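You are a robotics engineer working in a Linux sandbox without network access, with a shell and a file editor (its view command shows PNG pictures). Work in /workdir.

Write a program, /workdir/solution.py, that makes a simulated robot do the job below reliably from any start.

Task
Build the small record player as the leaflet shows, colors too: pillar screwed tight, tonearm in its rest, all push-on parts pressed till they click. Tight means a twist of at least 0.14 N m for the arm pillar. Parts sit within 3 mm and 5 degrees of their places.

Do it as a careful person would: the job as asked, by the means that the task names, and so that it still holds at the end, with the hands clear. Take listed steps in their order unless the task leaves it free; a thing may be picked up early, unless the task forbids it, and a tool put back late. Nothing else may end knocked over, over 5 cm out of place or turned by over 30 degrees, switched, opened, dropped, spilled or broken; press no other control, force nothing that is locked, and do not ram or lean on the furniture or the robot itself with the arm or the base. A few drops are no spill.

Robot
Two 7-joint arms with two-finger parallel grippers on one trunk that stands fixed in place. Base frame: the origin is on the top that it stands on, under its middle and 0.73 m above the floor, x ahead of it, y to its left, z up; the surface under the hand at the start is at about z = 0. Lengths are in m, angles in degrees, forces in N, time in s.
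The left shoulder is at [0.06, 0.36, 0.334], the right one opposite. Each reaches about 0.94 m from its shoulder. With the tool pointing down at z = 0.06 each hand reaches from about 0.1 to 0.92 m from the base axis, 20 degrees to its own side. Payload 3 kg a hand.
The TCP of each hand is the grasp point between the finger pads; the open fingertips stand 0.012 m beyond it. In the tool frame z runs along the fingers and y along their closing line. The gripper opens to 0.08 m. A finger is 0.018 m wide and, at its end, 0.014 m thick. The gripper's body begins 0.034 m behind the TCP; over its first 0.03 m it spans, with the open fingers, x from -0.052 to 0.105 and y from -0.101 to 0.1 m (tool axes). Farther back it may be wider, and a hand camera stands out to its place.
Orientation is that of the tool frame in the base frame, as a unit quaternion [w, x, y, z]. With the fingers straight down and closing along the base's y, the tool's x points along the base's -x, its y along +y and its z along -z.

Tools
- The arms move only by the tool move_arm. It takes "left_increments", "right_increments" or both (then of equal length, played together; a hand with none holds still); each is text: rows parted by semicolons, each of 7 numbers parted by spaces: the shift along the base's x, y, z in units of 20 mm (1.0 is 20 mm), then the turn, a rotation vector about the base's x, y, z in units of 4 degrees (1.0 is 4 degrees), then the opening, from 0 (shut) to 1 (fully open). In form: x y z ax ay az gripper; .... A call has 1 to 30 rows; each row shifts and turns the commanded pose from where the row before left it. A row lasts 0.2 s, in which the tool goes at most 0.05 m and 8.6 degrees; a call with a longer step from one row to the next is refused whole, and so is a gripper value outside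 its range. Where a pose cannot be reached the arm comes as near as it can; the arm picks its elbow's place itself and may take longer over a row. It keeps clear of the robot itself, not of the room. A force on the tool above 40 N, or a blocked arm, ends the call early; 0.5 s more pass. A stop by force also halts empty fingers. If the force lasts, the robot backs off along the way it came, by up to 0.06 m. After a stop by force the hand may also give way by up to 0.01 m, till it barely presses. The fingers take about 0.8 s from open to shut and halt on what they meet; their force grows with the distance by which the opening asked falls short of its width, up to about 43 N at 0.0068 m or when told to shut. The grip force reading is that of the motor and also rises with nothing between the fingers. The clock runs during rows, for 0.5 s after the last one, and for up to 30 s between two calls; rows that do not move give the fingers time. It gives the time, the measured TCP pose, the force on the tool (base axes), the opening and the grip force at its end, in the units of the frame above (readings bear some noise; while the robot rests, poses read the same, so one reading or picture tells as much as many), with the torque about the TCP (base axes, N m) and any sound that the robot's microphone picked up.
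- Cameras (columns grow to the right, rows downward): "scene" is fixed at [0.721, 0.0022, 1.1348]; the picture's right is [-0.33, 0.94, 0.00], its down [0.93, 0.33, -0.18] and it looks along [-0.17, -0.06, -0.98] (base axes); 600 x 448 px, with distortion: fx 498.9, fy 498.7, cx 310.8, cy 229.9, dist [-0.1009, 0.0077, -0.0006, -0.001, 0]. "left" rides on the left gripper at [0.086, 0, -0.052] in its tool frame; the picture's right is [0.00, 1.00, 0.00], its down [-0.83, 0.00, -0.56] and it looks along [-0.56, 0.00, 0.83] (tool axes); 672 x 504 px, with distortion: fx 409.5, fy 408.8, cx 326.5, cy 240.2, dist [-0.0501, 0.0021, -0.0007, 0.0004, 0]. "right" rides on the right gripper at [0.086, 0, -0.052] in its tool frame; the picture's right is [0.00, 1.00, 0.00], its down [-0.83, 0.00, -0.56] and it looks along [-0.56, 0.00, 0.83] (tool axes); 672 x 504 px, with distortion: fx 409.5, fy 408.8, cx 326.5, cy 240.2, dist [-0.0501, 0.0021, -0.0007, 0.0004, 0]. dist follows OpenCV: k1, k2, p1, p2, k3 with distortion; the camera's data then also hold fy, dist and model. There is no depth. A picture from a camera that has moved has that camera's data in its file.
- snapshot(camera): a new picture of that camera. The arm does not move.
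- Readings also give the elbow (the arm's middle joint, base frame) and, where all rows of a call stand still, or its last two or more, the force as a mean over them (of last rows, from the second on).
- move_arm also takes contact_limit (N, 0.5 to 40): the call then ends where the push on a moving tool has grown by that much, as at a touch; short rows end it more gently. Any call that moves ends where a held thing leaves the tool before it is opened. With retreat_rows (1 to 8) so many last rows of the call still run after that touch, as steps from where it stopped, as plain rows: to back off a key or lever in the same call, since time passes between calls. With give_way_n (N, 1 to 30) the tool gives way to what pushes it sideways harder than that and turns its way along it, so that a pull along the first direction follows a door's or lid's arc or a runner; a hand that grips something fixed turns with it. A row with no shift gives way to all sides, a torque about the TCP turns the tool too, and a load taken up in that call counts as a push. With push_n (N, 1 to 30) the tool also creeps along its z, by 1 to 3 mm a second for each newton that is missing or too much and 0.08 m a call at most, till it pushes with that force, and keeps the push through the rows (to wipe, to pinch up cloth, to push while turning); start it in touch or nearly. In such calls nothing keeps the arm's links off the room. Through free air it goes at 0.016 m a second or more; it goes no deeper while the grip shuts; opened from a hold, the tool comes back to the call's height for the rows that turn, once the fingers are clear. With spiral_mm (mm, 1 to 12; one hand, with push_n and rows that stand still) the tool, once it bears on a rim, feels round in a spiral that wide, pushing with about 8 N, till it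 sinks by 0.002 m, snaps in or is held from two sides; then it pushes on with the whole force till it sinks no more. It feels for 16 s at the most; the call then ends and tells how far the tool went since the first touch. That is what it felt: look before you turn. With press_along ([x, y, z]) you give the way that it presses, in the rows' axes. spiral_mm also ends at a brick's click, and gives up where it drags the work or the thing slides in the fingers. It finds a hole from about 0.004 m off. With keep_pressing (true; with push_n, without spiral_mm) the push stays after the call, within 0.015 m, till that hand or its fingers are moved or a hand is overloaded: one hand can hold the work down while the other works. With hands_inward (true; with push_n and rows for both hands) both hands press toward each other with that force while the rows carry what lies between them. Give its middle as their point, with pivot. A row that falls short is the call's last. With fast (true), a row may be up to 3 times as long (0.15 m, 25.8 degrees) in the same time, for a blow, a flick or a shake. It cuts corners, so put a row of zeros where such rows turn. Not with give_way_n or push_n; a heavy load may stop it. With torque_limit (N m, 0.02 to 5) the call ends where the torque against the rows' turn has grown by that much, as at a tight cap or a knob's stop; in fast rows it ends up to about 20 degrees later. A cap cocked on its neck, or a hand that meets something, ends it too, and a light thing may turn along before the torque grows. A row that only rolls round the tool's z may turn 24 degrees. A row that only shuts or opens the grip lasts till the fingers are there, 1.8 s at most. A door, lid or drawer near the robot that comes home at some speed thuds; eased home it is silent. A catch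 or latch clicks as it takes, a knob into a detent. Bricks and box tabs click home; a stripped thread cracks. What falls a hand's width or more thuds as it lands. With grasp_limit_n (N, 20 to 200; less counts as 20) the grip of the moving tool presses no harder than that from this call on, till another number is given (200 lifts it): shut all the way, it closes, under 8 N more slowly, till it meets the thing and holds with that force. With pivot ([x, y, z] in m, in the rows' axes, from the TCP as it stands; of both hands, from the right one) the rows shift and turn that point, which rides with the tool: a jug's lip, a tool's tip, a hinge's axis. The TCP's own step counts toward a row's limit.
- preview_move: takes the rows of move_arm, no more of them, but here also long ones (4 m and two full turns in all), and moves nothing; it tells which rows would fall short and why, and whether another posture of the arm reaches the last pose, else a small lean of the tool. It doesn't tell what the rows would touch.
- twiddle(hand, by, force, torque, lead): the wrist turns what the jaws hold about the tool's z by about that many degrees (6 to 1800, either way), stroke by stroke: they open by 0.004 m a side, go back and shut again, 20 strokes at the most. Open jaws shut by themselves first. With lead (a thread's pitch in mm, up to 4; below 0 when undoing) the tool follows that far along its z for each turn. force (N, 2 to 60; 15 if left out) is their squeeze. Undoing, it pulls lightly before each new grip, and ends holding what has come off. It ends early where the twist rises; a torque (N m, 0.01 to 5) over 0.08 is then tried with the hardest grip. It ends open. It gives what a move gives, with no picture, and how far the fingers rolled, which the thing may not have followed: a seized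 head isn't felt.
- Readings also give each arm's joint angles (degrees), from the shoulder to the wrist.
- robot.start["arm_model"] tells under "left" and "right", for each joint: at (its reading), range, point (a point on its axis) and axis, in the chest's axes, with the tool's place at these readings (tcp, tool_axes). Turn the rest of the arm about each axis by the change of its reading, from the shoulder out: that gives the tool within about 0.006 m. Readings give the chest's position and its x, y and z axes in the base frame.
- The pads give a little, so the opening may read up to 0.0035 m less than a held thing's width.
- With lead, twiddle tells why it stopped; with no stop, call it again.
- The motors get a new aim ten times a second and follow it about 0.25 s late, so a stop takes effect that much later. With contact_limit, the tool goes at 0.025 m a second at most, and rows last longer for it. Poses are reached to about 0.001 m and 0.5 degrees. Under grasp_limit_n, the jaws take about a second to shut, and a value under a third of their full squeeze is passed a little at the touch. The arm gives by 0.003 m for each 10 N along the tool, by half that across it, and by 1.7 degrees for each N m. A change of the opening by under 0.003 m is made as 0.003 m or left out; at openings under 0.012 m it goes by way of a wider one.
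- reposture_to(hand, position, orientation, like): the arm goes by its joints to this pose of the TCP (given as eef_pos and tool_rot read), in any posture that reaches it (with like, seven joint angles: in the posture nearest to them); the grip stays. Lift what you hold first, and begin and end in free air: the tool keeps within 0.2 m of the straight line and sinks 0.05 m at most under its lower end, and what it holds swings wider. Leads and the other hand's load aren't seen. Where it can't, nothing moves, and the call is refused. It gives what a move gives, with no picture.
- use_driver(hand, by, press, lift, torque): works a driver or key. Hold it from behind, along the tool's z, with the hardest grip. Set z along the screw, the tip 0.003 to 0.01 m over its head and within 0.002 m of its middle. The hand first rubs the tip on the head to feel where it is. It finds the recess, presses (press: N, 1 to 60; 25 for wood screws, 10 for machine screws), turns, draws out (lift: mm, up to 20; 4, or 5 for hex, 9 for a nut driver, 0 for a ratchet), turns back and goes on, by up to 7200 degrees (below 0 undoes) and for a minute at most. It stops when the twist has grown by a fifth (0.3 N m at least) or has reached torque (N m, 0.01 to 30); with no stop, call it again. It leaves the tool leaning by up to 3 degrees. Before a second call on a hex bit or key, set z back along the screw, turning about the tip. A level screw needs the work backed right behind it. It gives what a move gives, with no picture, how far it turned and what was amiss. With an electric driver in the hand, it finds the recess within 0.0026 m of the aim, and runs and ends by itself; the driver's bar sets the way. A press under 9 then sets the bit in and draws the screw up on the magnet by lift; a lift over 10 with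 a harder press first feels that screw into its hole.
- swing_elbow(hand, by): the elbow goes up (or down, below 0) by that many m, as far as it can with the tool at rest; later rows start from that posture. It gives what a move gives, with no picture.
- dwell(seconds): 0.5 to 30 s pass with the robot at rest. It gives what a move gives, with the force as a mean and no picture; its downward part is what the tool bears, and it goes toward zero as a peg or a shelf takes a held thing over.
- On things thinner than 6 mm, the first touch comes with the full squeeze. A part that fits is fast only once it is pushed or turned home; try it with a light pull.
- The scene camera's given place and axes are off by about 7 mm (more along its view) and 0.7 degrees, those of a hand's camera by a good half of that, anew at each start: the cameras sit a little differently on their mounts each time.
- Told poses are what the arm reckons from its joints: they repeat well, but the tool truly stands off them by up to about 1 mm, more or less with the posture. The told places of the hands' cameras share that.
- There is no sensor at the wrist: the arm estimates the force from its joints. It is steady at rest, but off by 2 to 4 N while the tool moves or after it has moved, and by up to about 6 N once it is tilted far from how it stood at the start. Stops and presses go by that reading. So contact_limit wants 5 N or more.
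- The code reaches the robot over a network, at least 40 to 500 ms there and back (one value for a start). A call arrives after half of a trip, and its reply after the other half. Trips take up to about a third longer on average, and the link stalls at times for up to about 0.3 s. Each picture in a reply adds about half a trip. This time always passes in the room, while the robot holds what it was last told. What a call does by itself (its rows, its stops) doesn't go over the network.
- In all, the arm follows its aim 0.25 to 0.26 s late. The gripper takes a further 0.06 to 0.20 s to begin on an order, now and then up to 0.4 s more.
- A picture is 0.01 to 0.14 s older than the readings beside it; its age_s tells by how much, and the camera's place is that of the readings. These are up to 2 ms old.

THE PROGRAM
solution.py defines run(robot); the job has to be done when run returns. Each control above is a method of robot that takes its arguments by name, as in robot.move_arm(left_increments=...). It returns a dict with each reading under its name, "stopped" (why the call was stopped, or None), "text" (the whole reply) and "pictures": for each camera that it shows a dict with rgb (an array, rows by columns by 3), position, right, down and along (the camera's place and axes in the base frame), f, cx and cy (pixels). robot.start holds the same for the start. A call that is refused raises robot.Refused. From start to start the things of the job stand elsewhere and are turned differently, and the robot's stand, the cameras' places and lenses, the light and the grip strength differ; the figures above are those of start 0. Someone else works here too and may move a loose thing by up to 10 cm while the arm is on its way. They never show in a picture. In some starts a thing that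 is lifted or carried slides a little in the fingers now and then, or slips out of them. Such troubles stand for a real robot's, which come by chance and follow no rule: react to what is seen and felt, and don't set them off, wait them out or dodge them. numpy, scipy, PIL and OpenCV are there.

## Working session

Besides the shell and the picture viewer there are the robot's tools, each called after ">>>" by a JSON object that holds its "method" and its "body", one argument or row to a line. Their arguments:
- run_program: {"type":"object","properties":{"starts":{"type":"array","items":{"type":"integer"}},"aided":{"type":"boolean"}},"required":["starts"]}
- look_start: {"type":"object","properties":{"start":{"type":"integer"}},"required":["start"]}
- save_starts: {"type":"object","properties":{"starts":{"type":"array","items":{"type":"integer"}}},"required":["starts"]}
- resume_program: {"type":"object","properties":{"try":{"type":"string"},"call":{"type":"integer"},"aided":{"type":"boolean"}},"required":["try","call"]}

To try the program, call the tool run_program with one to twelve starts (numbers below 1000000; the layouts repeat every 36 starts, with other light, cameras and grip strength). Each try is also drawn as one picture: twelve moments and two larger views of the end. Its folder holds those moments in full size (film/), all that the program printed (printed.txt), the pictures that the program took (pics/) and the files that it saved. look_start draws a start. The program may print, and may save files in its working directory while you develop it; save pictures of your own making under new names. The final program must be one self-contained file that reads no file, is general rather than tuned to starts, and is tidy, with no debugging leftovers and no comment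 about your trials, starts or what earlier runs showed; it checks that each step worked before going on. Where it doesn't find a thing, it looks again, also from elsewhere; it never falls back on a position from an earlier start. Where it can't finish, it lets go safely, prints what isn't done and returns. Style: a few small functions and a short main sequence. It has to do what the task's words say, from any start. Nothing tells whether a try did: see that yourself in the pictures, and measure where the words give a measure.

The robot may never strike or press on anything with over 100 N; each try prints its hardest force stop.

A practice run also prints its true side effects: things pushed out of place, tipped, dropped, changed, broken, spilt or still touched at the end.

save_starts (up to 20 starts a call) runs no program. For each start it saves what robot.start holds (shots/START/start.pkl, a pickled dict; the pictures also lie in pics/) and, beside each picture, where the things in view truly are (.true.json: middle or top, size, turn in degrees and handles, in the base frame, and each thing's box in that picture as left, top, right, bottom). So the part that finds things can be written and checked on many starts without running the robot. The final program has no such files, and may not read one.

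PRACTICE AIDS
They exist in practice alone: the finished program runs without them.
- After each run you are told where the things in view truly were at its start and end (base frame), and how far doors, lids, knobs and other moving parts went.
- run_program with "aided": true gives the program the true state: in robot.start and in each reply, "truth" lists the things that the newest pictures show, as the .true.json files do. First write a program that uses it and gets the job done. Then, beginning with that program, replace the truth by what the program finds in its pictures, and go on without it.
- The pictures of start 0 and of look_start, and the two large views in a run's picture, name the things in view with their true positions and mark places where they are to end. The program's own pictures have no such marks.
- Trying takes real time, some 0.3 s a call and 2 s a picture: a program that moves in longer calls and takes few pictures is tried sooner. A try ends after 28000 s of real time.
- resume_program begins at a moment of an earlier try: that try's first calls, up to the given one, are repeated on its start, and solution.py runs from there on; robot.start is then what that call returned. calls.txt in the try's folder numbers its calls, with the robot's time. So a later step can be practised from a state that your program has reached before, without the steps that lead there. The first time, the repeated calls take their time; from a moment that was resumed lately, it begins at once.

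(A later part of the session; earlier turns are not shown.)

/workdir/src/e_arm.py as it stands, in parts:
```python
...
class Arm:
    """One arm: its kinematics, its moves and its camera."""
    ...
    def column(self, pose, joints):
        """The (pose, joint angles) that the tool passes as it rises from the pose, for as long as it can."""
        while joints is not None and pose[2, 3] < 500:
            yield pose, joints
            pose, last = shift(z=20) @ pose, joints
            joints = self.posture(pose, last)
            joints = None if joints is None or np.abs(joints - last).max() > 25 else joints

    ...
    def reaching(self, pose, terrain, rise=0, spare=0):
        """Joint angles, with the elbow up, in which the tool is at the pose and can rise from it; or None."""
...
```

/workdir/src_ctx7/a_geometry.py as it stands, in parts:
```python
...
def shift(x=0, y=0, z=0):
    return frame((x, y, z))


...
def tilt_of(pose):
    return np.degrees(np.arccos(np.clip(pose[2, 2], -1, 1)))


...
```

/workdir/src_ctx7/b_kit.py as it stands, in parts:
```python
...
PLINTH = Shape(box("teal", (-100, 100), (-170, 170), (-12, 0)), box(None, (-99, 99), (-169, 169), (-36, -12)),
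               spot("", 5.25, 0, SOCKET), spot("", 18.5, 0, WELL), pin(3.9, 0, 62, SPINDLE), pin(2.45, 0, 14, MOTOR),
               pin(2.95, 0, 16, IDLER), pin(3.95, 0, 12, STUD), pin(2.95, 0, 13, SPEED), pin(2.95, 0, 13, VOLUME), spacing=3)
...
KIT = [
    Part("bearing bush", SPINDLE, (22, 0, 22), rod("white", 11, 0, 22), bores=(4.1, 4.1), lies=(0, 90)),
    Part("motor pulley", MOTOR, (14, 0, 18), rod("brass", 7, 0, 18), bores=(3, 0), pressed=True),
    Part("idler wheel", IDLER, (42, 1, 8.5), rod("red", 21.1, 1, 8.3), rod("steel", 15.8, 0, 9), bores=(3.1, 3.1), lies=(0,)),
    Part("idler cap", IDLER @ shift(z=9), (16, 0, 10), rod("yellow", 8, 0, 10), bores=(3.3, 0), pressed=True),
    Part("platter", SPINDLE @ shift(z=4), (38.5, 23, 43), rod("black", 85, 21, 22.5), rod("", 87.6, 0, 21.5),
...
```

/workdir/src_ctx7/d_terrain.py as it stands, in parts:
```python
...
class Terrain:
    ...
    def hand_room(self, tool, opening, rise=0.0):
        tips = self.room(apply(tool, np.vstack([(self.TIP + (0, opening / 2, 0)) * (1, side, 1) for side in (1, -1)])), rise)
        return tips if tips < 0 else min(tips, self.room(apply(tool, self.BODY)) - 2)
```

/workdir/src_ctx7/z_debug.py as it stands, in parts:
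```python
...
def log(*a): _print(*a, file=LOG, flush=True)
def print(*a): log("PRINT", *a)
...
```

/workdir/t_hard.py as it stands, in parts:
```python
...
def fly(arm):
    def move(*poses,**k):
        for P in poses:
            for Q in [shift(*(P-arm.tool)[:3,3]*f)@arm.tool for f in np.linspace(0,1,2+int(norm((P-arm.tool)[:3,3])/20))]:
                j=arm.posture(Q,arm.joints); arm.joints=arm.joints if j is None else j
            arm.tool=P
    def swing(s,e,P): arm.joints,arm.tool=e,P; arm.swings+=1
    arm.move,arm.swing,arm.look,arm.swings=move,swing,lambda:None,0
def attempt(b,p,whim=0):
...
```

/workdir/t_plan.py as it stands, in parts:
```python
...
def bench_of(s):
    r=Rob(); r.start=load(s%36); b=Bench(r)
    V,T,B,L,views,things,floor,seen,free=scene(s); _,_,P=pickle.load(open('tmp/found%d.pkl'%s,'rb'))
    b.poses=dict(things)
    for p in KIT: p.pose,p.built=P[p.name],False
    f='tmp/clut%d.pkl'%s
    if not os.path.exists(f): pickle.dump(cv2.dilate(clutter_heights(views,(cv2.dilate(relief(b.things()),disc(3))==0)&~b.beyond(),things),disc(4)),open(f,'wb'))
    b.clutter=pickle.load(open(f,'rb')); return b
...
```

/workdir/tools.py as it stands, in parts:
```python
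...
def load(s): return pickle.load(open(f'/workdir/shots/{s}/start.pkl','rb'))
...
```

```bash
cd /workdir && sleep 570; cat tmp/hard1.txt
```

```text
36 6 52s  [pulley t90 141,-411: _ s0.4,|,=] [cap t0 -99,-432: | s0.6,=] [rest t90 -71,488: _ w-3,|,=]
37 3 54s  [rest t109 -95,451: _,_,|,=]
38 4 37s  [wheel t0 168,-424: = w-3]
39 4 50s  [wheel t0 100,-428: = s0.8] [rest t88 -211,422: _ s0.4,|,=]
41 3 32s 
40 4 70s  [cap t165 -19,-415: _,_,_,|,=] [rest t90 -235,422: _ s0.4,|,=]
42 3 45s 
43 4 44s  [pulley t90 89,-436: _ s0.8,|,=] [rest t91 -192,386: _ w-1,|,=]
44 2 37s  [rest t90 -193,443: _ s0.8,|,=]
45 2 34s  [pulley t90 28,-418: _ s0.8,|,=]
46 2 38s  [rest t90 -101,456: _ w-8 s0.6,|,=]
47 2 33s  [cap t0 93,-414: = w-2]
48 5 53s  [bush t20 60,-506: = w-2] [pulley t90 160,-436: _ w-2 s0.8,|,=] [wheel t0 78,-448: = s0.8] [rest t87 -79,488: _ s0.4,|,=]
49 3 43s  [pulley t72 -45,-481: | s0.4,=]
51 2 35s 
50 4 42s 
52 4 34s  [cap t0 94,-452: | s0.8,=]
53 5 47s  [rest t90 -116,452: _ w-8 s0.6,|,=] [counterweight t0 -145,468: | s0.8,=]
54 3 38s 
55 4 41s  [rest t71 -234,447: | s0.6,=]
56 3 25s 
57 5 40s 
58 2 38s 
59 4 42s 
60 3 38s  [pulley t90 70,-465: _ s0.8 NOWAY]
61 3 37s  [wheel t0 95,-428: = s0.8]
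62 3 39s  [pulley t90 170,-525: _ w-4,|,=] [wheel t0 86,-433: | s0.8,=]
63 2 35s 
64 5 36s  [pulley t77 89,-434: | s0.8,=]
65 2 30s  [cap t42 105,-421: | s0.8,=]
66 2 27s  [wheel t0 84,-449: = s0.8]
68 5 42s  [rest t87 -83,491: _ w-9 s0.8,|,=]
69 6 44s  [pulley t90 75,-417: _ w-2,|,=]
70 4 44s  [rest t90 -135,423: _ w-7 s0.8,_,|,=]
71 5 43s  [pulley t58 95,-491: | s0.8,=] [wheel t0 89,-435: | s0.8,=]
```

```bash
cd /workdir && export OMP_NUM_THREADS=1 OPENBLAS_NUM_THREADS=1; cat > t1.py <<'E'
from t_hard import *
import traceback
np.set_printoptions(suppress=True,precision=1,linewidth=190)
s,name,P=pickle.load(open('tmp/none_60_pulley.pkl','rb')); b=bench_of(s); p=[q for q in KIT if q.name==name][0]
for a in b.arms: fly(a)
KIT[0].pose=b.poses[PLINTH]@KIT[0].seat; p.pose=P
old=Arm.travel
def travel(arm,goal,ter,above=0):
    try: old(arm,goal,ter,above)
    except Trouble:
        up=next(up for up in itertools.count(above, 10) if ter.hand_room(shift(z=up) @ goal, arm.span) >= 0)
        j=arm.reaching(goal,ter,0); print('fail',len(arm.load),above,up,goal[:3,3],tilt_of(goal),j,arm.reaching(goal,ter,up),len(list(arm.column(goal,j))),len(list(arm.column(arm.tool,arm.joints))),arm.joints,[ter.hand_room(Q,arm.span,1) for Q,_ in arm.column(goal,j)],[ter.hand_room(Q,arm.span,1) for Q,_ in arm.column(arm.tool,arm.joints)]); raise
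Arm.travel=travel
for whim in (0,1,2,2.5): print(whim,attempt(b,p,whim)[1])
E
python t1.py
```

```text
0 _ s0.8
1 _ s0.8
2 _ s0.8
2.5 _ s0.8
```

```bash
cd /workdir && ./mk
```

```text
1440 solution.py
```

>>> {"method": "run_program", "body": {
  "starts": [210,211,213,214,215,228,233,219,248,229],
  "aided": true
}}

```text
start 210: the program ran to its end; ended at 1541 s after 769 calls; force stops 0; side effects: none; picture: runs/018_start210/film.png
truly, at the start (base frame, m): idler wheel middle [0.613, -0.383, 0.014], turned 157.0 degrees; bearing bush middle [0.672, -0.033, 0.02], turned -72.0 degrees; player platter middle [0.439, -0.297, 0.031], turned 90.0 degrees; record weight middle [0.656, -0.285, 0.018], turned -80.0 degrees; kit tonearm middle [0.447, 0.222, 0.02], turned 90.0 degrees; counterweight middle [0.474, 0.314, 0.016], turned -133.0 degrees; speaker unit middle [0.583, 0.397, 0.022], turned -170.0 degrees; motor pulley middle [0.66, -0.139, 0.016], turned -123.0 degrees; idler cap middle [0.711, -0.19, 0.014], turned -67.0 degrees; arm pillar middle [0.414, 0.274, 0.023], turned -27.0 degrees; arm rest middle [0.642, 0.421, 0.009], turned 7.0 degrees; pivot cap middle [0.662, 0.11, 0.016], turned -131.0 degrees; speaker grille middle [0.505, 0.373, 0.018], turned 91.0 degrees; ribbed knob middle [0.577, 0.211, 0.019], turned -136.0 degrees; ribbed knob middle [0.375, 0.164, 0.019], turned -127.0 degrees; player plinth middle [0.516, 0.0, 0.058], turned 90.0 degrees
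truly, at the end (base frame, m): player platter middle [0.516, -0.071, 0.07], turned 93.0 degrees; record weight middle [0.516, -0.072, 0.101], turned -77.0 degrees; kit tonearm middle [0.503, 0.056, 0.085], turned 90.0 degrees; counterweight middle [0.428, 0.056, 0.088], turned -164.0 degrees; arm pillar middle [0.46, 0.056, 0.073], turned 13.0 degrees; arm rest middle [0.535, 0.057, 0.061], turned 90.0 degrees; pivot cap middle [0.46, 0.056, 0.098], turned -134.0 degrees; speaker grille middle [0.475, 0.125, 0.054], turned 85.0 degrees; ribbed knob middle [0.57, 0.098, 0.055], turned -138.0 degrees; ribbed knob middle [0.57, 0.144, 0.055], turned -74.0 degrees; address label middle [0.41, -0.51, 0.077], turned 90.0 degrees; red shorts middle [0.346, 0.579, 0.034], its own corners (two of the hem, then the upper outer ends) [[0.392, 0.569, 0.001], [0.383, 0.698, 0.001], [0.279, 0.697, 0.005], [0.253, 0.549, 0.002]], the middle of its top edge [0.326, 0.655, 0.001], 18% lying open; label feeder middle [0.384, -0.51, 0.04], turned 90.0 degrees; carton leaflet middle [0.191, -0.83, 0.135], turned 90.0 degrees; small brown carton back top flap middle [0.451, -0.74, 0.013], turned to 0.0 degrees (shut 90.0, open 0.0); treat box middle [0.552, -0.555, 0.018], turned 93.0 degrees
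truly, parts that move: small brown carton back top flap turns from 90 (shut) to 0 (open) degrees: 0 at the start, 0 to 0 on the way, 0 at the end

start 211: the program ran to its end; ended at 1946 s after 868 calls; force stops 0; side effects: none; picture: runs/018_start211/film.png
truly, at the start (base frame, m): idler wheel middle [0.728, -0.223, 0.014], turned -57.0 degrees; bearing bush middle [0.42, -0.225, 0.02], turned 49.0 degrees; player platter middle [0.489, -0.447, 0.031], turned 90.0 degrees; record weight middle [0.648, -0.383, 0.018], turned -99.0 degrees; kit tonearm middle [0.459, 0.091, 0.02], turned -86.0 degrees; counterweight middle [0.747, 0.207, 0.016], turned 81.0 degrees; speaker unit middle [0.559, 0.259, 0.019], turned -112.0 degrees; motor pulley middle [0.685, -0.301, 0.016], turned 169.0 degrees; idler cap middle [0.718, -0.456, 0.014], turned -55.0 degrees; arm pillar middle [0.757, 0.165, 0.023], turned 161.0 degrees; arm rest middle [0.429, 0.218, 0.017], turned 43.0 degrees; pivot cap middle [0.744, -0.005, 0.016], turned -30.0 degrees; speaker grille middle [0.653, 0.304, 0.009], turned 160.0 degrees; ribbed knob middle [0.58, 0.066, 0.019], turned -119.0 degrees; ribbed knob middle [0.723, -0.133, 0.019], turned -173.0 degrees; player plinth middle [0.566, -0.15, 0.058], turned 90.0 degrees
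truly, at the end (base frame, m): player platter middle [0.566, -0.223, 0.07], turned 83.0 degrees; record weight middle [0.566, -0.223, 0.101], turned -100.0 degrees; kit tonearm middle [0.553, -0.094, 0.085], turned 91.0 degrees; counterweight middle [0.478, -0.095, 0.088], turned 80.0 degrees; arm pillar middle [0.511, -0.094, 0.073], turned 103.0 degrees; arm rest middle [0.586, -0.094, 0.061], turned 91.0 degrees; pivot cap middle [0.511, -0.094, 0.098], turned -27.0 degrees; speaker grille middle [0.526, -0.025, 0.054], turned 166.0 degrees; ribbed knob middle [0.621, -0.053, 0.055], turned -117.0 degrees; ribbed knob middle [0.621, -0.007, 0.055], turned -120.0 degrees; address label middle [0.46, -0.66, 0.077], turned 90.0 degrees; label feeder middle [0.434, -0.66, 0.04], turned 90.0 degrees; red shorts middle [0.396, 0.429, 0.034], its own corners (two of the hem, then the upper outer ends) [[0.442, 0.419, 0.001], [0.433, 0.548, 0.001], [0.329, 0.547, 0.005], [0.303, 0.399, 0.002]], the middle of its top edge [0.376, 0.505, 0.001], 18% lying open; toy fish middle [0.603, -0.615, 0.013], turned 175.0 degrees; treat box middle [0.602, -0.705, 0.018], turned 93.0 degrees

start 213: the program ran to its end; ended at 1333 s after 716 calls; force stops 0; side effects: none; picture: runs/018_start213/film.png
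truly, at the start (base frame, m): idler wheel middle [0.69, -0.356, 0.014], turned 179.0 degrees; bearing bush middle [0.689, -0.26, 0.02], turned -158.0 degrees; player platter middle [0.489, -0.347, 0.031], turned 90.0 degrees; record weight middle [0.749, -0.399, 0.018], turned 178.0 degrees; kit tonearm middle [0.418, 0.099, 0.02], turned -10.0 degrees; counterweight middle [0.452, 0.385, 0.007], turned -163.0 degrees; speaker unit middle [0.73, 0.347, 0.022], turned -170.0 degrees; motor pulley middle [0.607, -0.423, 0.016], turned -91.0 degrees; idler cap middle [0.669, -0.441, 0.014], turned -33.0 degrees; arm pillar middle [0.716, -0.068, 0.023], turned 116.0 degrees; arm rest middle [0.526, 0.374, 0.009], turned 37.0 degrees; pivot cap middle [0.755, 0.26, 0.016], turned 17.0 degrees; speaker grille middle [0.606, 0.369, 0.014], turned -123.0 degrees; ribbed knob middle [0.611, 0.177, 0.019], turned -35.0 degrees; ribbed knob middle [0.746, 0.124, 0.019], turned 42.0 degrees; player plinth middle [0.566, -0.05, 0.058], turned 90.0 degrees
truly, at the end (base frame, m): player platter middle [0.565, -0.121, 0.07], turned 94.0 degrees; record weight middle [0.565, -0.121, 0.101], turned 179.0 degrees; kit tonearm middle [0.552, 0.007, 0.085], turned 90.0 degrees; counterweight middle [0.477, 0.007, 0.088], turned 138.0 degrees; arm pillar middle [0.509, 0.007, 0.073], turned 43.0 degrees; arm rest middle [0.584, 0.007, 0.061], turned 90.0 degrees; pivot cap middle [0.509, 0.007, 0.098], turned 19.0 degrees; speaker grille middle [0.523, 0.076, 0.054], turned -120.0 degrees; ribbed knob middle [0.619, 0.049, 0.055], turned -31.0 degrees; ribbed knob middle [0.618, 0.095, 0.055], turned 44.0 degrees; address label middle [0.46, -0.56, 0.077], turned 90.0 degrees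; label feeder middle [0.434, -0.56, 0.04], turned 90.0 degrees; red shorts middle [0.396, 0.529, 0.033], its own corners (two of the hem, then the upper outer ends) [[0.442, 0.519, 0.001], [0.433, 0.648, 0.001], [0.329, 0.647, 0.005], [0.303, 0.499, 0.002]], the middle of its top edge [0.376, 0.605, 0.001], 18% lying open; carton leaflet middle [0.241, -0.88, 0.135], turned 90.0 degrees; small brown carton right top flap middle [0.505, -0.76, 0.006], turned to -0.0 degrees (shut 90.0, open 0.0); small brown carton back top flap middle [0.501, -0.79, 0.013], turned to 0.0 degrees (shut 90.0, open 0.0)
truly, parts that move: small brown carton right top flap turns from 90 (shut) to 0 (open) degrees: -0 at the start, -0 to -0 on the way, -0 at the end; small brown carton back top flap turns from 90 (shut) to 0 (open) degrees: 0 at the start, 0 to 0 on the way, 0 at the end

start 214: the program ran to its end; ended at 1507 s after 802 calls; force stops 0; side effects: none; picture: runs/018_start214/film.png
truly, at the start (base frame, m): idler wheel middle [0.657, -0.263, 0.014], turned 165.0 degrees; bearing bush middle [0.593, -0.23, 0.02], turned -90.0 degrees; player platter middle [0.369, -0.433, 0.031], turned 92.0 degrees; record weight middle [0.583, -0.503, 0.018], turned 83.0 degrees; kit tonearm middle [0.397, 0.122, 0.02], turned 90.0 degrees; counterweight middle [0.559, 0.269, 0.016], turned -108.0 degrees; speaker unit middle [0.454, 0.277, 0.022], turned 106.0 degrees; motor pulley middle [0.655, -0.414, 0.016], turned 164.0 degrees; idler cap middle [0.526, -0.424, 0.014], turned -4.0 degrees; arm pillar middle [0.628, -0.062, 0.023], turned 174.0 degrees; arm rest middle [0.3, 0.242, 0.017], turned -84.0 degrees; pivot cap middle [0.639, 0.003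, 0.016], turned -39.0 degrees; speaker grille middle [0.571, 0.357, 0.009], turned 117.0 degrees; ribbed knob middle [0.541, 0.12, 0.019], turned 90.0 degrees; ribbed knob middle [0.651, 0.26, 0.019], turned -82.0 degrees; player plinth middle [0.466, -0.1, 0.058], turned 90.0 degrees
truly, at the end (base frame, m): player platter middle [0.464, -0.173, 0.07], turned 103.0 degrees; record weight middle [0.464, -0.174, 0.101], turned 85.0 degrees; kit tonearm middle [0.452, -0.045, 0.085], turned 91.0 degrees; counterweight middle [0.377, -0.046, 0.088], turned -107.0 degrees; arm pillar middle [0.409, -0.045, 0.073], turned 6.0 degrees; arm rest middle [0.484, -0.046, 0.061], turned -90.0 degrees; pivot cap middle [0.409, -0.045, 0.098], turned -34.0 degrees; speaker grille middle [0.424, 0.024, 0.054], turned 115.0 degrees; ribbed knob middle [0.519, -0.005, 0.055], turned 104.0 degrees; ribbed knob middle [0.52, 0.041, 0.055], turned -84.0 degrees; address label middle [0.36, -0.61, 0.077], turned 90.0 degrees; label feeder middle [0.334, -0.61, 0.04], turned 90.0 degrees; red shorts middle [0.296, 0.479, 0.034], its own corners (two of the hem, then the upper outer ends) [[0.342, 0.469, 0.001], [0.333, 0.598, 0.001], [0.229, 0.597, 0.005], [0.203, 0.449, 0.002]], the middle of its top edge [0.276, 0.555, 0.001], 18% lying open; treat box middle [0.502, -0.655, 0.018], turned 93.0 degrees; toy fish middle [0.503, -0.565, 0.013], turned 175.0 degrees; small brown carton right top flap middle [0.405, -0.81, 0.006], turned to -0.0 degrees (shut 90.0, open 0.0)
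truly, parts that move: small brown carton right top flap turns from 90 (shut) to 0 (open) degrees: -0 at the start, -0 to -0 on the way, -0 at the end

start 215: the program ran to its end; ended at 1794 s after 781 calls; force stops 0; side effects: none; picture: runs/018_start215/film.png
truly, at the start (base frame, m): idler wheel middle [0.592, -0.351, 0.014], turned -7.0 degrees; bearing bush middle [0.701, 0.062, 0.02], turned 36.0 degrees; player platter middle [0.439, -0.297, 0.031], turned 90.0 degrees; record weight middle [0.657, -0.02, 0.018], turned 12.0 degrees; kit tonearm middle [0.447, 0.222, 0.02], turned 90.0 degrees; counterweight middle [0.638, 0.324, 0.016], turned -142.0 degrees; speaker unit middle [0.474, 0.37, 0.022], turned 61.0 degrees; motor pulley middle [0.595, -0.411, 0.008], turned 139.0 degrees; idler cap middle [0.655, -0.16, 0.014], turned -44.0 degrees; arm pillar middle [0.507, 0.272, 0.023], turned 70.0 degrees; arm rest middle [0.555, 0.428, 0.008], turned -114.0 degrees; pivot cap middle [0.705, 0.128, 0.016], turned -177.0 degrees; speaker grille middle [0.382, 0.39, 0.018], turned -48.0 degrees; ribbed knob middle [0.607, 0.207, 0.019], turned -93.0 degrees; ribbed knob middle [0.582, 0.249, 0.019], turned -9.0 degrees; player plinth middle [0.516, 0.0, 0.058], turned 90.0 degrees
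truly, at the end (base frame, m): player platter middle [0.516, -0.072, 0.07], turned 83.0 degrees; record weight middle [0.515, -0.072, 0.101], turned 16.0 degrees; kit tonearm middle [0.503, 0.057, 0.085], turned 91.0 degrees; counterweight middle [0.428, 0.055, 0.088], turned -144.0 degrees; arm pillar middle [0.46, 0.056, 0.073], turned -44.0 degrees; arm rest middle [0.535, 0.056, 0.061], turned -89.0 degrees; pivot cap middle [0.46, 0.056, 0.098], turned 177.0 degrees; speaker grille middle [0.475, 0.125, 0.054], turned -64.0 degrees; ribbed knob middle [0.57, 0.097, 0.055], turned -101.0 degrees; ribbed knob middle [0.57, 0.143, 0.055], turned -16.0 degrees; address label middle [0.41, -0.51, 0.077], turned 90.0 degrees; red shorts middle [0.346, 0.579, 0.034], its own corners (two of the hem, then the upper outer ends) [[0.392, 0.569, 0.001], [0.383, 0.698, 0.001], [0.279, 0.697, 0.005], [0.253, 0.549, 0.002]], the middle of its top edge [0.326, 0.655, 0.001], 18% lying open; label feeder middle [0.384, -0.51, 0.04], turned 90.0 degrees; carton leaflet middle [0.191, -0.83, 0.135], turned 90.0 degrees; small brown carton right top flap middle [0.455, -0.71, 0.006], turned to -0.0 degrees (shut 90.0, open 0.0); small brown carton back top flap middle [0.451, -0.74, 0.013], turned to 0.0 degrees (shut 90.0, open 0.0)
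truly, parts that move: small brown carton right top flap turns from 90 (shut) to 0 (open) degrees: -0 at the start, -0 to -0 on the way, -0 at the end; small brown carton back top flap turns from 90 (shut) to 0 (open) degrees: 0 at the start, 0 to 0 on the way, 0 at the end

start 228: the program ran to its end; ended at 1632 s after 843 calls; force stops 1, the hardest at 40 N; side effects: none; picture: runs/018_start228/film.png
truly, at the start (base frame, m): idler wheel middle [0.609, -0.36, 0.014], turned -89.0 degrees; bearing bush middle [0.56, -0.411, 0.016], turned 45.0 degrees; player platter middle [0.401, -0.33, 0.031], turned 93.0 degrees; record weight middle [0.59, -0.285, 0.018], turned 150.0 degrees; kit tonearm middle [0.447, 0.222, 0.02], turned 90.0 degrees; counterweight middle [0.592, 0.456, 0.007], turned 75.0 degrees; speaker unit middle [0.383, 0.444, 0.013], turned 7.0 degrees; motor pulley middle [0.704, -0.394, 0.016], turned -123.0 degrees; idler cap middle [0.711, 0.07, 0.014], turned 175.0 degrees; arm pillar middle [0.683, 0.193, 0.023], turned -82.0 degrees; arm rest middle [0.38, 0.412, 0.009], turned 0.0 degrees; pivot cap middle [0.694, 0.137, 0.016], turned -47.0 degrees; speaker grille middle [0.461, 0.301, 0.018], turned -124.0 degrees; ribbed knob middle [0.591, 0.22, 0.019], turned 90.0 degrees; ribbed knob middle [0.368, 0.051, 0.019], turned -173.0 degrees; player plinth middle [0.516, 0.0, 0.058], turned 90.0 degrees
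truly, at the end (base frame, m): player platter middle [0.516, -0.072, 0.07], turned 100.0 degrees; record weight middle [0.516, -0.072, 0.101], turned 155.0 degrees; kit tonearm middle [0.504, 0.056, 0.085], turned 91.0 degrees; counterweight middle [0.428, 0.055, 0.088], turned 73.0 degrees; arm pillar middle [0.461, 0.056, 0.073], turned 107.0 degrees; arm rest middle [0.536, 0.056, 0.061], turned 91.0 degrees; pivot cap middle [0.461, 0.056, 0.098], turned -42.0 degrees; speaker grille middle [0.476, 0.125, 0.054], turned -171.0 degrees; ribbed knob middle [0.571, 0.097, 0.055], turned 105.0 degrees; ribbed knob middle [0.571, 0.143, 0.055], turned 141.0 degrees; address label middle [0.41, -0.51, 0.077], turned 90.0 degrees; red shorts middle [0.346, 0.579, 0.033], its own corners (two of the hem, then the upper outer ends) [[0.392, 0.569, 0.001], [0.383, 0.698, 0.001], [0.279, 0.697, 0.006], [0.253, 0.549, 0.002]], the middle of its top edge [0.326, 0.655, 0.001], 18% lying open; label feeder middle [0.384, -0.51, 0.04], turned 90.0 degrees; carton leaflet middle [0.191, -0.83, 0.135], turned 90.0 degrees; small brown carton back top flap middle [0.451, -0.74, 0.013], turned to 0.0 degrees (shut 90.0, open 0.0); treat box middle [0.552, -0.555, 0.018], turned 93.0 degrees
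truly, parts that move: small brown carton back top flap turns from 90 (shut) to 0 (open) degrees: 0 at the start, 0 to 0 on the way, 0 at the end

start 233: the program ran to its end; ended at 1432 s after 750 calls; force stops 0; side effects: none; picture: runs/018_start233/film.png
truly, at the start (base frame, m): idler wheel middle [0.756, -0.318, 0.014], turned -81.0 degrees; bearing bush middle [0.413, 0.068, 0.02], turned 34.0 degrees; player platter middle [0.489, -0.247, 0.031], turned 90.0 degrees; record weight middle [0.664, -0.32, 0.018], turned 65.0 degrees; kit tonearm middle [0.497, 0.272, 0.02], turned 90.0 degrees; counterweight middle [0.47, 0.444, 0.016], turned -87.0 degrees; speaker unit middle [0.538, 0.51, 0.013], turned -53.0 degrees; motor pulley middle [0.756, -0.176, 0.016], turned -72.0 degrees; idler cap middle [0.708, 0.119, 0.014], turned -65.0 degrees; arm pillar middle [0.667, 0.323, 0.023], turned -55.0 degrees; arm rest middle [0.429, 0.432, 0.017], turned -87.0 degrees; pivot cap middle [0.591, 0.323, 0.016], turned -172.0 degrees; speaker grille middle [0.716, 0.408, 0.018], turned 91.0 degrees; ribbed knob middle [0.669, 0.278, 0.019], turned 24.0 degrees; ribbed knob middle [0.454, 0.333, 0.019], turned -88.0 degrees; player plinth middle [0.566, 0.05, 0.058], turned 90.0 degrees
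truly, at the end (base frame, m): player platter middle [0.566, -0.022, 0.07], turned 87.0 degrees; record weight middle [0.566, -0.023, 0.101], turned 85.0 degrees; kit tonearm middle [0.553, 0.106, 0.085], turned 91.0 degrees; counterweight middle [0.478, 0.105, 0.088], turned -28.0 degrees; arm pillar middle [0.511, 0.106, 0.073], turned 22.0 degrees; arm rest middle [0.586, 0.106, 0.061], turned -91.0 degrees; pivot cap middle [0.511, 0.106, 0.098], turned -161.0 degrees; speaker grille middle [0.525, 0.175, 0.054], turned 99.0 degrees; ribbed knob middle [0.62, 0.147, 0.055], turned 25.0 degrees; ribbed knob middle [0.62, 0.193, 0.055], turned -82.0 degrees; carton leaflet middle [0.241, -0.78, 0.135], turned 90.0 degrees; red shorts middle [0.396, 0.629, 0.034], its own corners (two of the hem, then the upper outer ends) [[0.442, 0.619, 0.001], [0.433, 0.748, 0.001], [0.329, 0.747, 0.005], [0.303, 0.599, 0.002]], the middle of its top edge [0.376, 0.705, 0.001], 18% lying open; address label middle [0.46, -0.46, 0.077], turned 90.0 degrees; label feeder middle [0.434, -0.46, 0.04], turned 90.0 degrees; small brown carton back top flap middle [0.501, -0.69, 0.013], turned to 0.0 degrees (shut 90.0, open 0.0); small brown carton right top flap middle [0.505, -0.66, 0.006], turned to -0.0 degrees (shut 90.0, open 0.0)
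truly, parts that move: small brown carton back top flap turns from 90 (shut) to 0 (open) degrees: 0 at the start, 0 to 0 on the way, 0 at the end; small brown carton right top flap turns from 90 (shut) to 0 (open) degrees: -0 at the start, -0 to -0 on the way, -0 at the end

start 219: the program ran to its end; ended at 2797 s after 1261 calls; force stops 1, the hardest at 43 N; side effects: none; picture: runs/018_start219/film.png
truly, at the start (base frame, m): idler wheel middle [0.699, -0.377, 0.014], turned -38.0 degrees; bearing bush middle [0.579, -0.263, 0.02], turned -168.0 degrees; player platter middle [0.439, -0.297, 0.031], turned 90.0 degrees; record weight middle [0.705, -0.159, 0.018], turned -90.0 degrees; kit tonearm middle [0.447, 0.222, 0.02], turned 90.0 degrees; counterweight middle [0.323, 0.38, 0.007], turned -109.0 degrees; speaker unit middle [0.503, 0.412, 0.018], turned 174.0 degrees; motor pulley middle [0.645, -0.188, 0.016], turned -65.0 degrees; idler cap middle [0.354, -0.15, 0.014], turned 25.0 degrees; arm pillar middle [0.655, 0.011, 0.023], turned 122.0 degrees; arm rest middle [0.33, 0.31, 0.009], turned 88.0 degrees; pivot cap middle [0.66, 0.223, 0.016], turned -64.0 degrees; speaker grille middle [0.527, 0.314, 0.018], turned -166.0 degrees; ribbed knob middle [0.565, 0.207, 0.019], turned -36.0 degrees; ribbed knob middle [0.332, 0.242, 0.01], turned -20.0 degrees; player plinth middle [0.516, 0.0, 0.058], turned 90.0 degrees
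truly, at the end (base frame, m): player platter middle [0.514, -0.073, 0.07], turned 93.0 degrees; record weight middle [0.514, -0.073, 0.101], turned -96.0 degrees; kit tonearm middle [0.503, 0.056, 0.085], turned 91.0 degrees; counterweight middle [0.427, 0.055, 0.088], turned -78.0 degrees; speaker unit middle [0.444, 0.335, 0.022], turned 23.0 degrees; arm pillar middle [0.459, 0.055, 0.073], turned -34.0 degrees; arm rest middle [0.534, 0.055, 0.061], turned 90.0 degrees; pivot cap middle [0.459, 0.055, 0.098], turned -60.0 degrees; speaker grille middle [0.527, 0.314, 0.018], turned -166.0 degrees; ribbed knob middle [0.569, 0.096, 0.055], turned -39.0 degrees; ribbed knob middle [0.57, 0.142, 0.055], turned -20.0 degrees; address label middle [0.41, -0.51, 0.077], turned 90.0 degrees; red shorts middle [0.346, 0.579, 0.034], its own corners (two of the hem, then the upper outer ends) [[0.392, 0.569, 0.001], [0.383, 0.698, 0.001], [0.279, 0.697, 0.005], [0.253, 0.549, 0.002]], the middle of its top edge [0.326, 0.655, 0.001], 18% lying open; label feeder middle [0.384, -0.51, 0.04], turned 90.0 degrees; carton leaflet middle [0.191, -0.83, 0.135], turned 90.0 degrees; small brown carton right top flap middle [0.455, -0.71, 0.006], turned to -0.0 degrees (shut 90.0, open 0.0)
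truly, parts that move: small brown carton right top flap turns from 90 (shut) to 0 (open) degrees: -0 at the start, -0 to -0 on the way, -0 at the end
not built: ['speaker', 'grille']

start 248: the program ran to its end; ended at 1614 s after 841 calls; force stops 0; side effects: none; picture: runs/018_start248/film.png
truly, at the start (base frame, m): idler wheel middle [0.661, -0.353, 0.014], turned -45.0 degrees; bearing bush middle [0.638, -0.425, 0.02], turned -155.0 degrees; player platter middle [0.439, -0.397, 0.031], turned 90.0 degrees; record weight middle [0.656, -0.26, 0.018], turned 102.0 degrees; kit tonearm middle [0.711, -0.023, 0.02], turned -5.0 degrees; counterweight middle [0.606, 0.248, 0.016], turned -139.0 degrees; speaker unit middle [0.442, 0.24, 0.022], turned -97.0 degrees; motor pulley middle [0.553, -0.346, 0.016], turned 177.0 degrees; idler cap middle [0.579, -0.43, 0.014], turned 17.0 degrees; arm pillar middle [0.548, 0.186, 0.023], turned 94.0 degrees; speaker grille middle [0.545, 0.342, 0.009], turned 163.0 degrees; ribbed knob middle [0.597, 0.105, 0.019], turned -99.0 degrees; ribbed knob middle [0.426, 0.186, 0.019], turned -93.0 degrees; player plinth middle [0.516, -0.1, 0.058], turned 90.0 degrees; brown project board middle [0.531, -0.1, 0.012], turned 90.0 degrees; toy fish middle [0.553, -0.565, 0.013], turned 175.0 degrees
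truly, at the end (base frame, m): player platter middle [0.514, -0.172, 0.07], turned 83.0 degrees; record weight middle [0.514, -0.172, 0.101], turned 103.0 degrees; kit tonearm middle [0.502, -0.044, 0.085], turned 91.0 degrees; counterweight middle [0.427, -0.045, 0.088], turned -137.0 degrees; arm pillar middle [0.46, -0.044, 0.073], turned 5.0 degrees; arm rest middle [0.535, -0.044, 0.061], turned -89.0 degrees; pivot cap middle [0.46, -0.044, 0.098], turned 121.0 degrees; speaker grille middle [0.475, 0.025, 0.054], turned 166.0 degrees; ribbed knob middle [0.57, -0.004, 0.055], turned -118.0 degrees; ribbed knob middle [0.57, 0.042, 0.055], turned -112.0 degrees; address label middle [0.41, -0.61, 0.077], turned 90.0 degrees; label feeder middle [0.384, -0.61, 0.04], turned 90.0 degrees; red shorts middle [0.346, 0.479, 0.033], its own corners (two of the hem, then the upper outer ends) [[0.392, 0.469, 0.001], [0.383, 0.598, 0.001], [0.279, 0.598, 0.005], [0.253, 0.449, 0.002]], the middle of its top edge [0.326, 0.555, 0.001], 18% lying open; treat box middle [0.552, -0.655, 0.018], turned 93.0 degrees; toy fish middle [0.553, -0.565, 0.013], turned 175.0 degrees; small brown carton right top flap middle [0.455, -0.81, 0.006], turned to -0.0 degrees (shut 90.0, open 0.0)
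truly, parts that move: small brown carton right top flap turns from 90 (shut) to 0 (open) degrees: -0 at the start, -0 to -0 on the way, -0 at the end

start 229: the program ran to its end; ended at 1520 s after 811 calls; force stops 0; side effects: none; picture: runs/018_start229/film.png
truly, at the start (base frame, m): idler wheel middle [0.656, -0.303, 0.014], turned 144.0 degrees; bearing bush middle [0.645, -0.061, 0.02], turned -31.0 degrees; player platter middle [0.439, -0.297, 0.031], turned 90.0 degrees; record weight middle [0.569, -0.372, 0.018], turned 104.0 degrees; kit tonearm middle [0.398, 0.241, 0.02], turned 93.0 degrees; counterweight middle [0.52, 0.379, 0.016], turned -167.0 degrees; speaker unit middle [0.65, 0.416, 0.018], turned 61.0 degrees; motor pulley middle [0.456, -0.411, 0.008], turned 138.0 degrees; idler cap middle [0.626, -0.22, 0.014], turned 128.0 degrees; arm pillar middle [0.702, 0.32, 0.023], turned 129.0 degrees; arm rest middle [0.596, 0.337, 0.017], turned 115.0 degrees; pivot cap middle [0.668, 0.221, 0.016], turned -101.0 degrees; speaker grille middle [0.325, 0.356, 0.014], turned 145.0 degrees; ribbed knob middle [0.617, 0.226, 0.019], turned 3.0 degrees; ribbed knob middle [0.719, 0.424, 0.012], turned 163.0 degrees; player plinth middle [0.516, 0.0, 0.058], turned 90.0 degrees
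truly, at the end (base frame, m): player platter middle [0.516, -0.072, 0.07], turned 91.0 degrees; record weight middle [0.516, -0.072, 0.101], turned 103.0 degrees; kit tonearm middle [0.504, 0.056, 0.085], turned 90.0 degrees; counterweight middle [0.429, 0.056, 0.088], turned -174.0 degrees; arm pillar middle [0.461, 0.056, 0.073], turned -45.0 degrees; arm rest middle [0.536, 0.056, 0.061], turned -89.0 degrees; pivot cap middle [0.461, 0.056, 0.098], turned -110.0 degrees; speaker grille middle [0.476, 0.125, 0.054], turned 152.0 degrees; ribbed knob middle [0.571, 0.097, 0.055], turned 8.0 degrees; ribbed knob middle [0.571, 0.143, 0.055], turned 75.0 degrees; address label middle [0.41, -0.51, 0.077], turned 90.0 degrees; red shorts middle [0.346, 0.579, 0.034], its own corners (two of the hem, then the upper outer ends) [[0.392, 0.569, 0.001], [0.383, 0.698, 0.001], [0.279, 0.697, 0.005], [0.253, 0.549, 0.002]], the middle of its top edge [0.326, 0.655, 0.001], 18% lying open; label feeder middle [0.384, -0.51, 0.04], turned 90.0 degrees; carton leaflet middle [0.191, -0.83, 0.135], turned 90.0 degrees; small brown carton back top flap middle [0.451, -0.74, 0.013], turned to 0.0 degrees (shut 90.0, open 0.0); treat box middle [0.552, -0.555, 0.018], turned 93.0 degrees
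truly, parts that move: small brown carton back top flap turns from 90 (shut) to 0 (open) degrees: 0 at the start, 0 to 0 on the way, 0 at the end
```

```bash
cd /workdir
cat > sm <<'E'
#!/bin/bash
for d in runs/$1_start*; do echo $d $(tail -1 $d/log.txt); grep -h -E "PRINT|FAILED|REFUSED|passed its|leant" $d/log.txt | sed -E 's/.*(passed its limit at [0-9]+ N).*/\1/; s/did not get where it was sent.*held thing left.*/lost it/' | cut -c1-110 | sort | uniq -c; done
E
chmod +x sm; ./sm 018; W=170 ./lg 018_start219 "speaker" | cut -c1-150 | head -70
```

```text
runs/018_start210 END wall 1823 cpu 119 calls 769 rss 350
runs/018_start211 END wall 2172 cpu 186 calls 868 rss 365
      1    REFUSED reposture_to [437.2 169.  102.4] it found no way there; nothing moved
      1 PRINT Trying again: the left arm lost it
      1 PRINT Trying again: the right arm lost it
runs/018_start213 END wall 1691 cpu 105 calls 716 rss 359
      1    REFUSED reposture_to [436.9 268.2 121. ] it found no way there; nothing moved
      1    REFUSED reposture_to [645.4   1.1 142.1] it found no way there; nothing moved
runs/018_start214 END wall 1818 cpu 116 calls 802 rss 362
      1    REFUSED reposture_to [ 424.6 -258.    82.1] it found no way there; nothing moved
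      1    REFUSED reposture_to [355.2 218.5 108.7] it found no way there; nothing moved
runs/018_start215 END wall 2049 cpu 122 calls 781 rss 356
      1    #716 l move  p[383.  395.7  61.5] w73.1 F[-0.4  0.2  0.8] Tz-0.05 the left upper arm leant on something, up
      1    #721 l move  p[382.6 395.6 447.6] w56.9 F[-0.7 -0.9  1.4] Tz-0.23 the left upper arm leant on something, up
      1 PRINT Trying again: the idler wheel is not where it was
runs/018_start219 END wall 2928 cpu 442 calls 1261 rss 365
      1 FAILED the speaker could not be built in
      6 PRINT Trying again: the fingers did not get the speaker
      1 PRINT Trying again: the left arm lost it
      7 PRINT Trying again: the speaker is not where it was
      2 PRINT Trying again: there is no way to take the speaker
      1 passed its limit at 43 N
runs/018_start228 END wall 1884 cpu 124 calls 843 rss 359
      1    REFUSED reposture_to [ 516.2 -158.5  101.2] it found no way there; nothing moved
      1 passed its limit at 40 N
runs/018_start229 END wall 1772 cpu 123 calls 811 rss 360
runs/018_start233 END wall 1705 cpu 101 calls 750 rss 361
runs/018_start248 END wall 1915 cpu 178 calls 841 rss 356
      1 PRINT Trying again: the idler wheel is not where it was
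      1 PRINT Trying again: the right arm lost it
==== speaker #585 wall 1476
locate fit 1.25 [501.6 408.6 4.1] t19 y48 TRUE d[0.6 0.3 1.8] t21 y173.0
plan_for left FINAL lean 19>0 room 22,6 worth 4.5 grasp [0. 0. 27.9] goal [474.8 123.8 31.6] t0 y60
 #598 l move {'cl': 9} p[503. 416.9 31.4] w64.9 F[1.4 0.1 0.6] Tz0.02 
seen_in_hand v600 change [-2.3 0.2 -0.8][-0.8 -1.9 0.] fit 1.42 TRUE d[0. 0.7 1.8] t21 y173.0
 #602 l repo p[513.8 286.9 82.5] w0.0 F[0.5 -2.3 0.3] Tz0.11 stopped: the held thing left the tool
PRINT Trying again: the left arm did not get where it was sent: stopped: the held thing left the tool
survey #645 plinth [514.3 -1.2 45.6] t0 y-0 missing [] weak ['speaker 0.87'] (22s)
PRINT Trying again: the speaker is not where it was
PRINT Trying again: the speaker is not where it was
survey #703 plinth [514.3 -1.2 45.6] t0 y-0 missing [] weak ['speaker 0.90'] (21s)
locate fit 0.88 [566.1 -68.1 86.8] t62 y-1 TRUE d[-133.3 403.4 -70.8] t180 y23.0
plan_for right step lean 45>18 room 22,22 worth 5.6 grasp [2.9 0.9 30.] goal [495.8 -300.4 10.] t0 y163
 #718 r move {'cl': 9} p[593.9 -67.7 98.6] w64.6 F[1.2 -4.6 0.8] Tz-0.21 
PRINT Trying again: the fingers did not get the speaker
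locate fit 0.85 [566. -64.5 87.4] t62 y1 TRUE d[-133.3 399.4 -71.4] t180 y23.0
plan_for right step lean 37>30 room 22,22 worth 5.4 grasp [-1.3 0.7 29.8] goal [545.8 -350.5 10.] t0 y-94
 #735 r move {'cl': 9} p[591.4 -63.9 102.] w64.9 F[1.1 -2.6 0.3] Tz-0.26 
PRINT Trying again: the fingers did not get the speaker
locate fit 0.85 [566. -62.6 87.6] t62 y1 TRUE d[-133.3 397.3 -71.6] t180 y23.0
plan_for right step lean 37>30 room 22,22 worth 5.4 grasp [-1.3 0.7 29.8] goal [645.8 -300.6 10.] t0 y-94
 #752 r move {'cl': 9} p[592. -61.7 103.3] w64.8 F[0.3 -2.9 0.5] Tz-0.19 
PRINT Trying again: the fingers did not get the speaker
survey #795 plinth [514.2 -1.2 45.6] t0 y-0 missing [] weak ['speaker 0.88'] (26s)
PRINT Trying again: the speaker is not where it was
survey #843 plinth [514.3 -1.3 45.6] t0 y-0 missing [] weak ['speaker 0.89'] (24s)
PRINT Trying again: the speaker is not where it was
survey #891 plinth [514.3 -1.3 45.6] t0 y-0 missing [] weak [] (25s)
locate fit 0.76 [538.4 -93.1 87.6] t62 y-52 TRUE d[-101.4 436.9 -71.6] t180 y23.0
plan_for right step lean 14>48 room 22,12 worth 6.6 grasp [-2.2 0. 29.2] goal [545.8 -350.5 10.] t0 y-150
 #906 r move {'cl': 9} p[553.8 -112.6 103.2] w64.9 F[0.6 -1.6 -0.1] Tz0.13 
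PRINT Trying again: the fingers did not get the speaker
locate fit 0.78 [540. -91.8 88.1] t62 y-50 TRUE d[-103.2 435.5 -72.1] t180 y23.0
plan_for right step lean 27>36 room 22,22 worth 6.5 grasp [0.2 -0. 29.6] goal [495.8 -300.4 10.] t0 y128
 #923 r move {'cl': 9} p[557.2 -111.9 101.5] w64.9 F[1.1 -4. -0.4] Tz-0.15 
PRINT Trying again: the fingers did not get the speaker
locate fit 0.77 [539.6 -92.4 88.3] t62 y-51 TRUE d[-102.6 436.2 -72.3] t180 y23.0
plan_for right step lean 32>30 room 22,22 worth 6.0 grasp [0.5 -0. 29.8] goal [495.9 -250.4 10.] t0 y60
 #940 r move {'cl': 9} p[556.4 -113.4 101.7] w64.9 F[0.5 -2.9 0.4] Tz-0.03 
PRINT Trying again: the fingers did not get the speaker
survey #983 plinth [514.2 -1.4 45.7] t0 y-0 missing [] weak ['speaker 0.89'] (27s)
PRINT Trying again: the speaker is not where it was
survey #1031 plinth [514.3 -1.4 45.7] t0 y-0 missing [] weak [] (24s)
locate fit 0.70 [389.9 -481.5 16.3] t62 y86 TRUE d[53.2 805.3 -0.3] t180 y23.0
plan_for NONE (12s)
PRINT Trying again: there is no way to take the speaker
PRINT Trying again: the speaker is not where it was
survey #1087 plinth [514.2 -1.2 45.7] t0 y-0 missing [] weak ['speaker 0.89'] (24s)
PRINT Trying again: the speaker is not where it was
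survey #1135 plinth [514.3 -1.4 45.7] t0 y-0 missing [] weak ['speaker 0.89'] (25s)
locate fit 0.69 [393.9 -482.9 14.9] t62 y86 TRUE d[49.2 806.6 1.1] t180 y23.0
plan_for NONE (12s)
PRINT Trying again: there is no way to take the speaker
FAILED the speaker could not be built in
```

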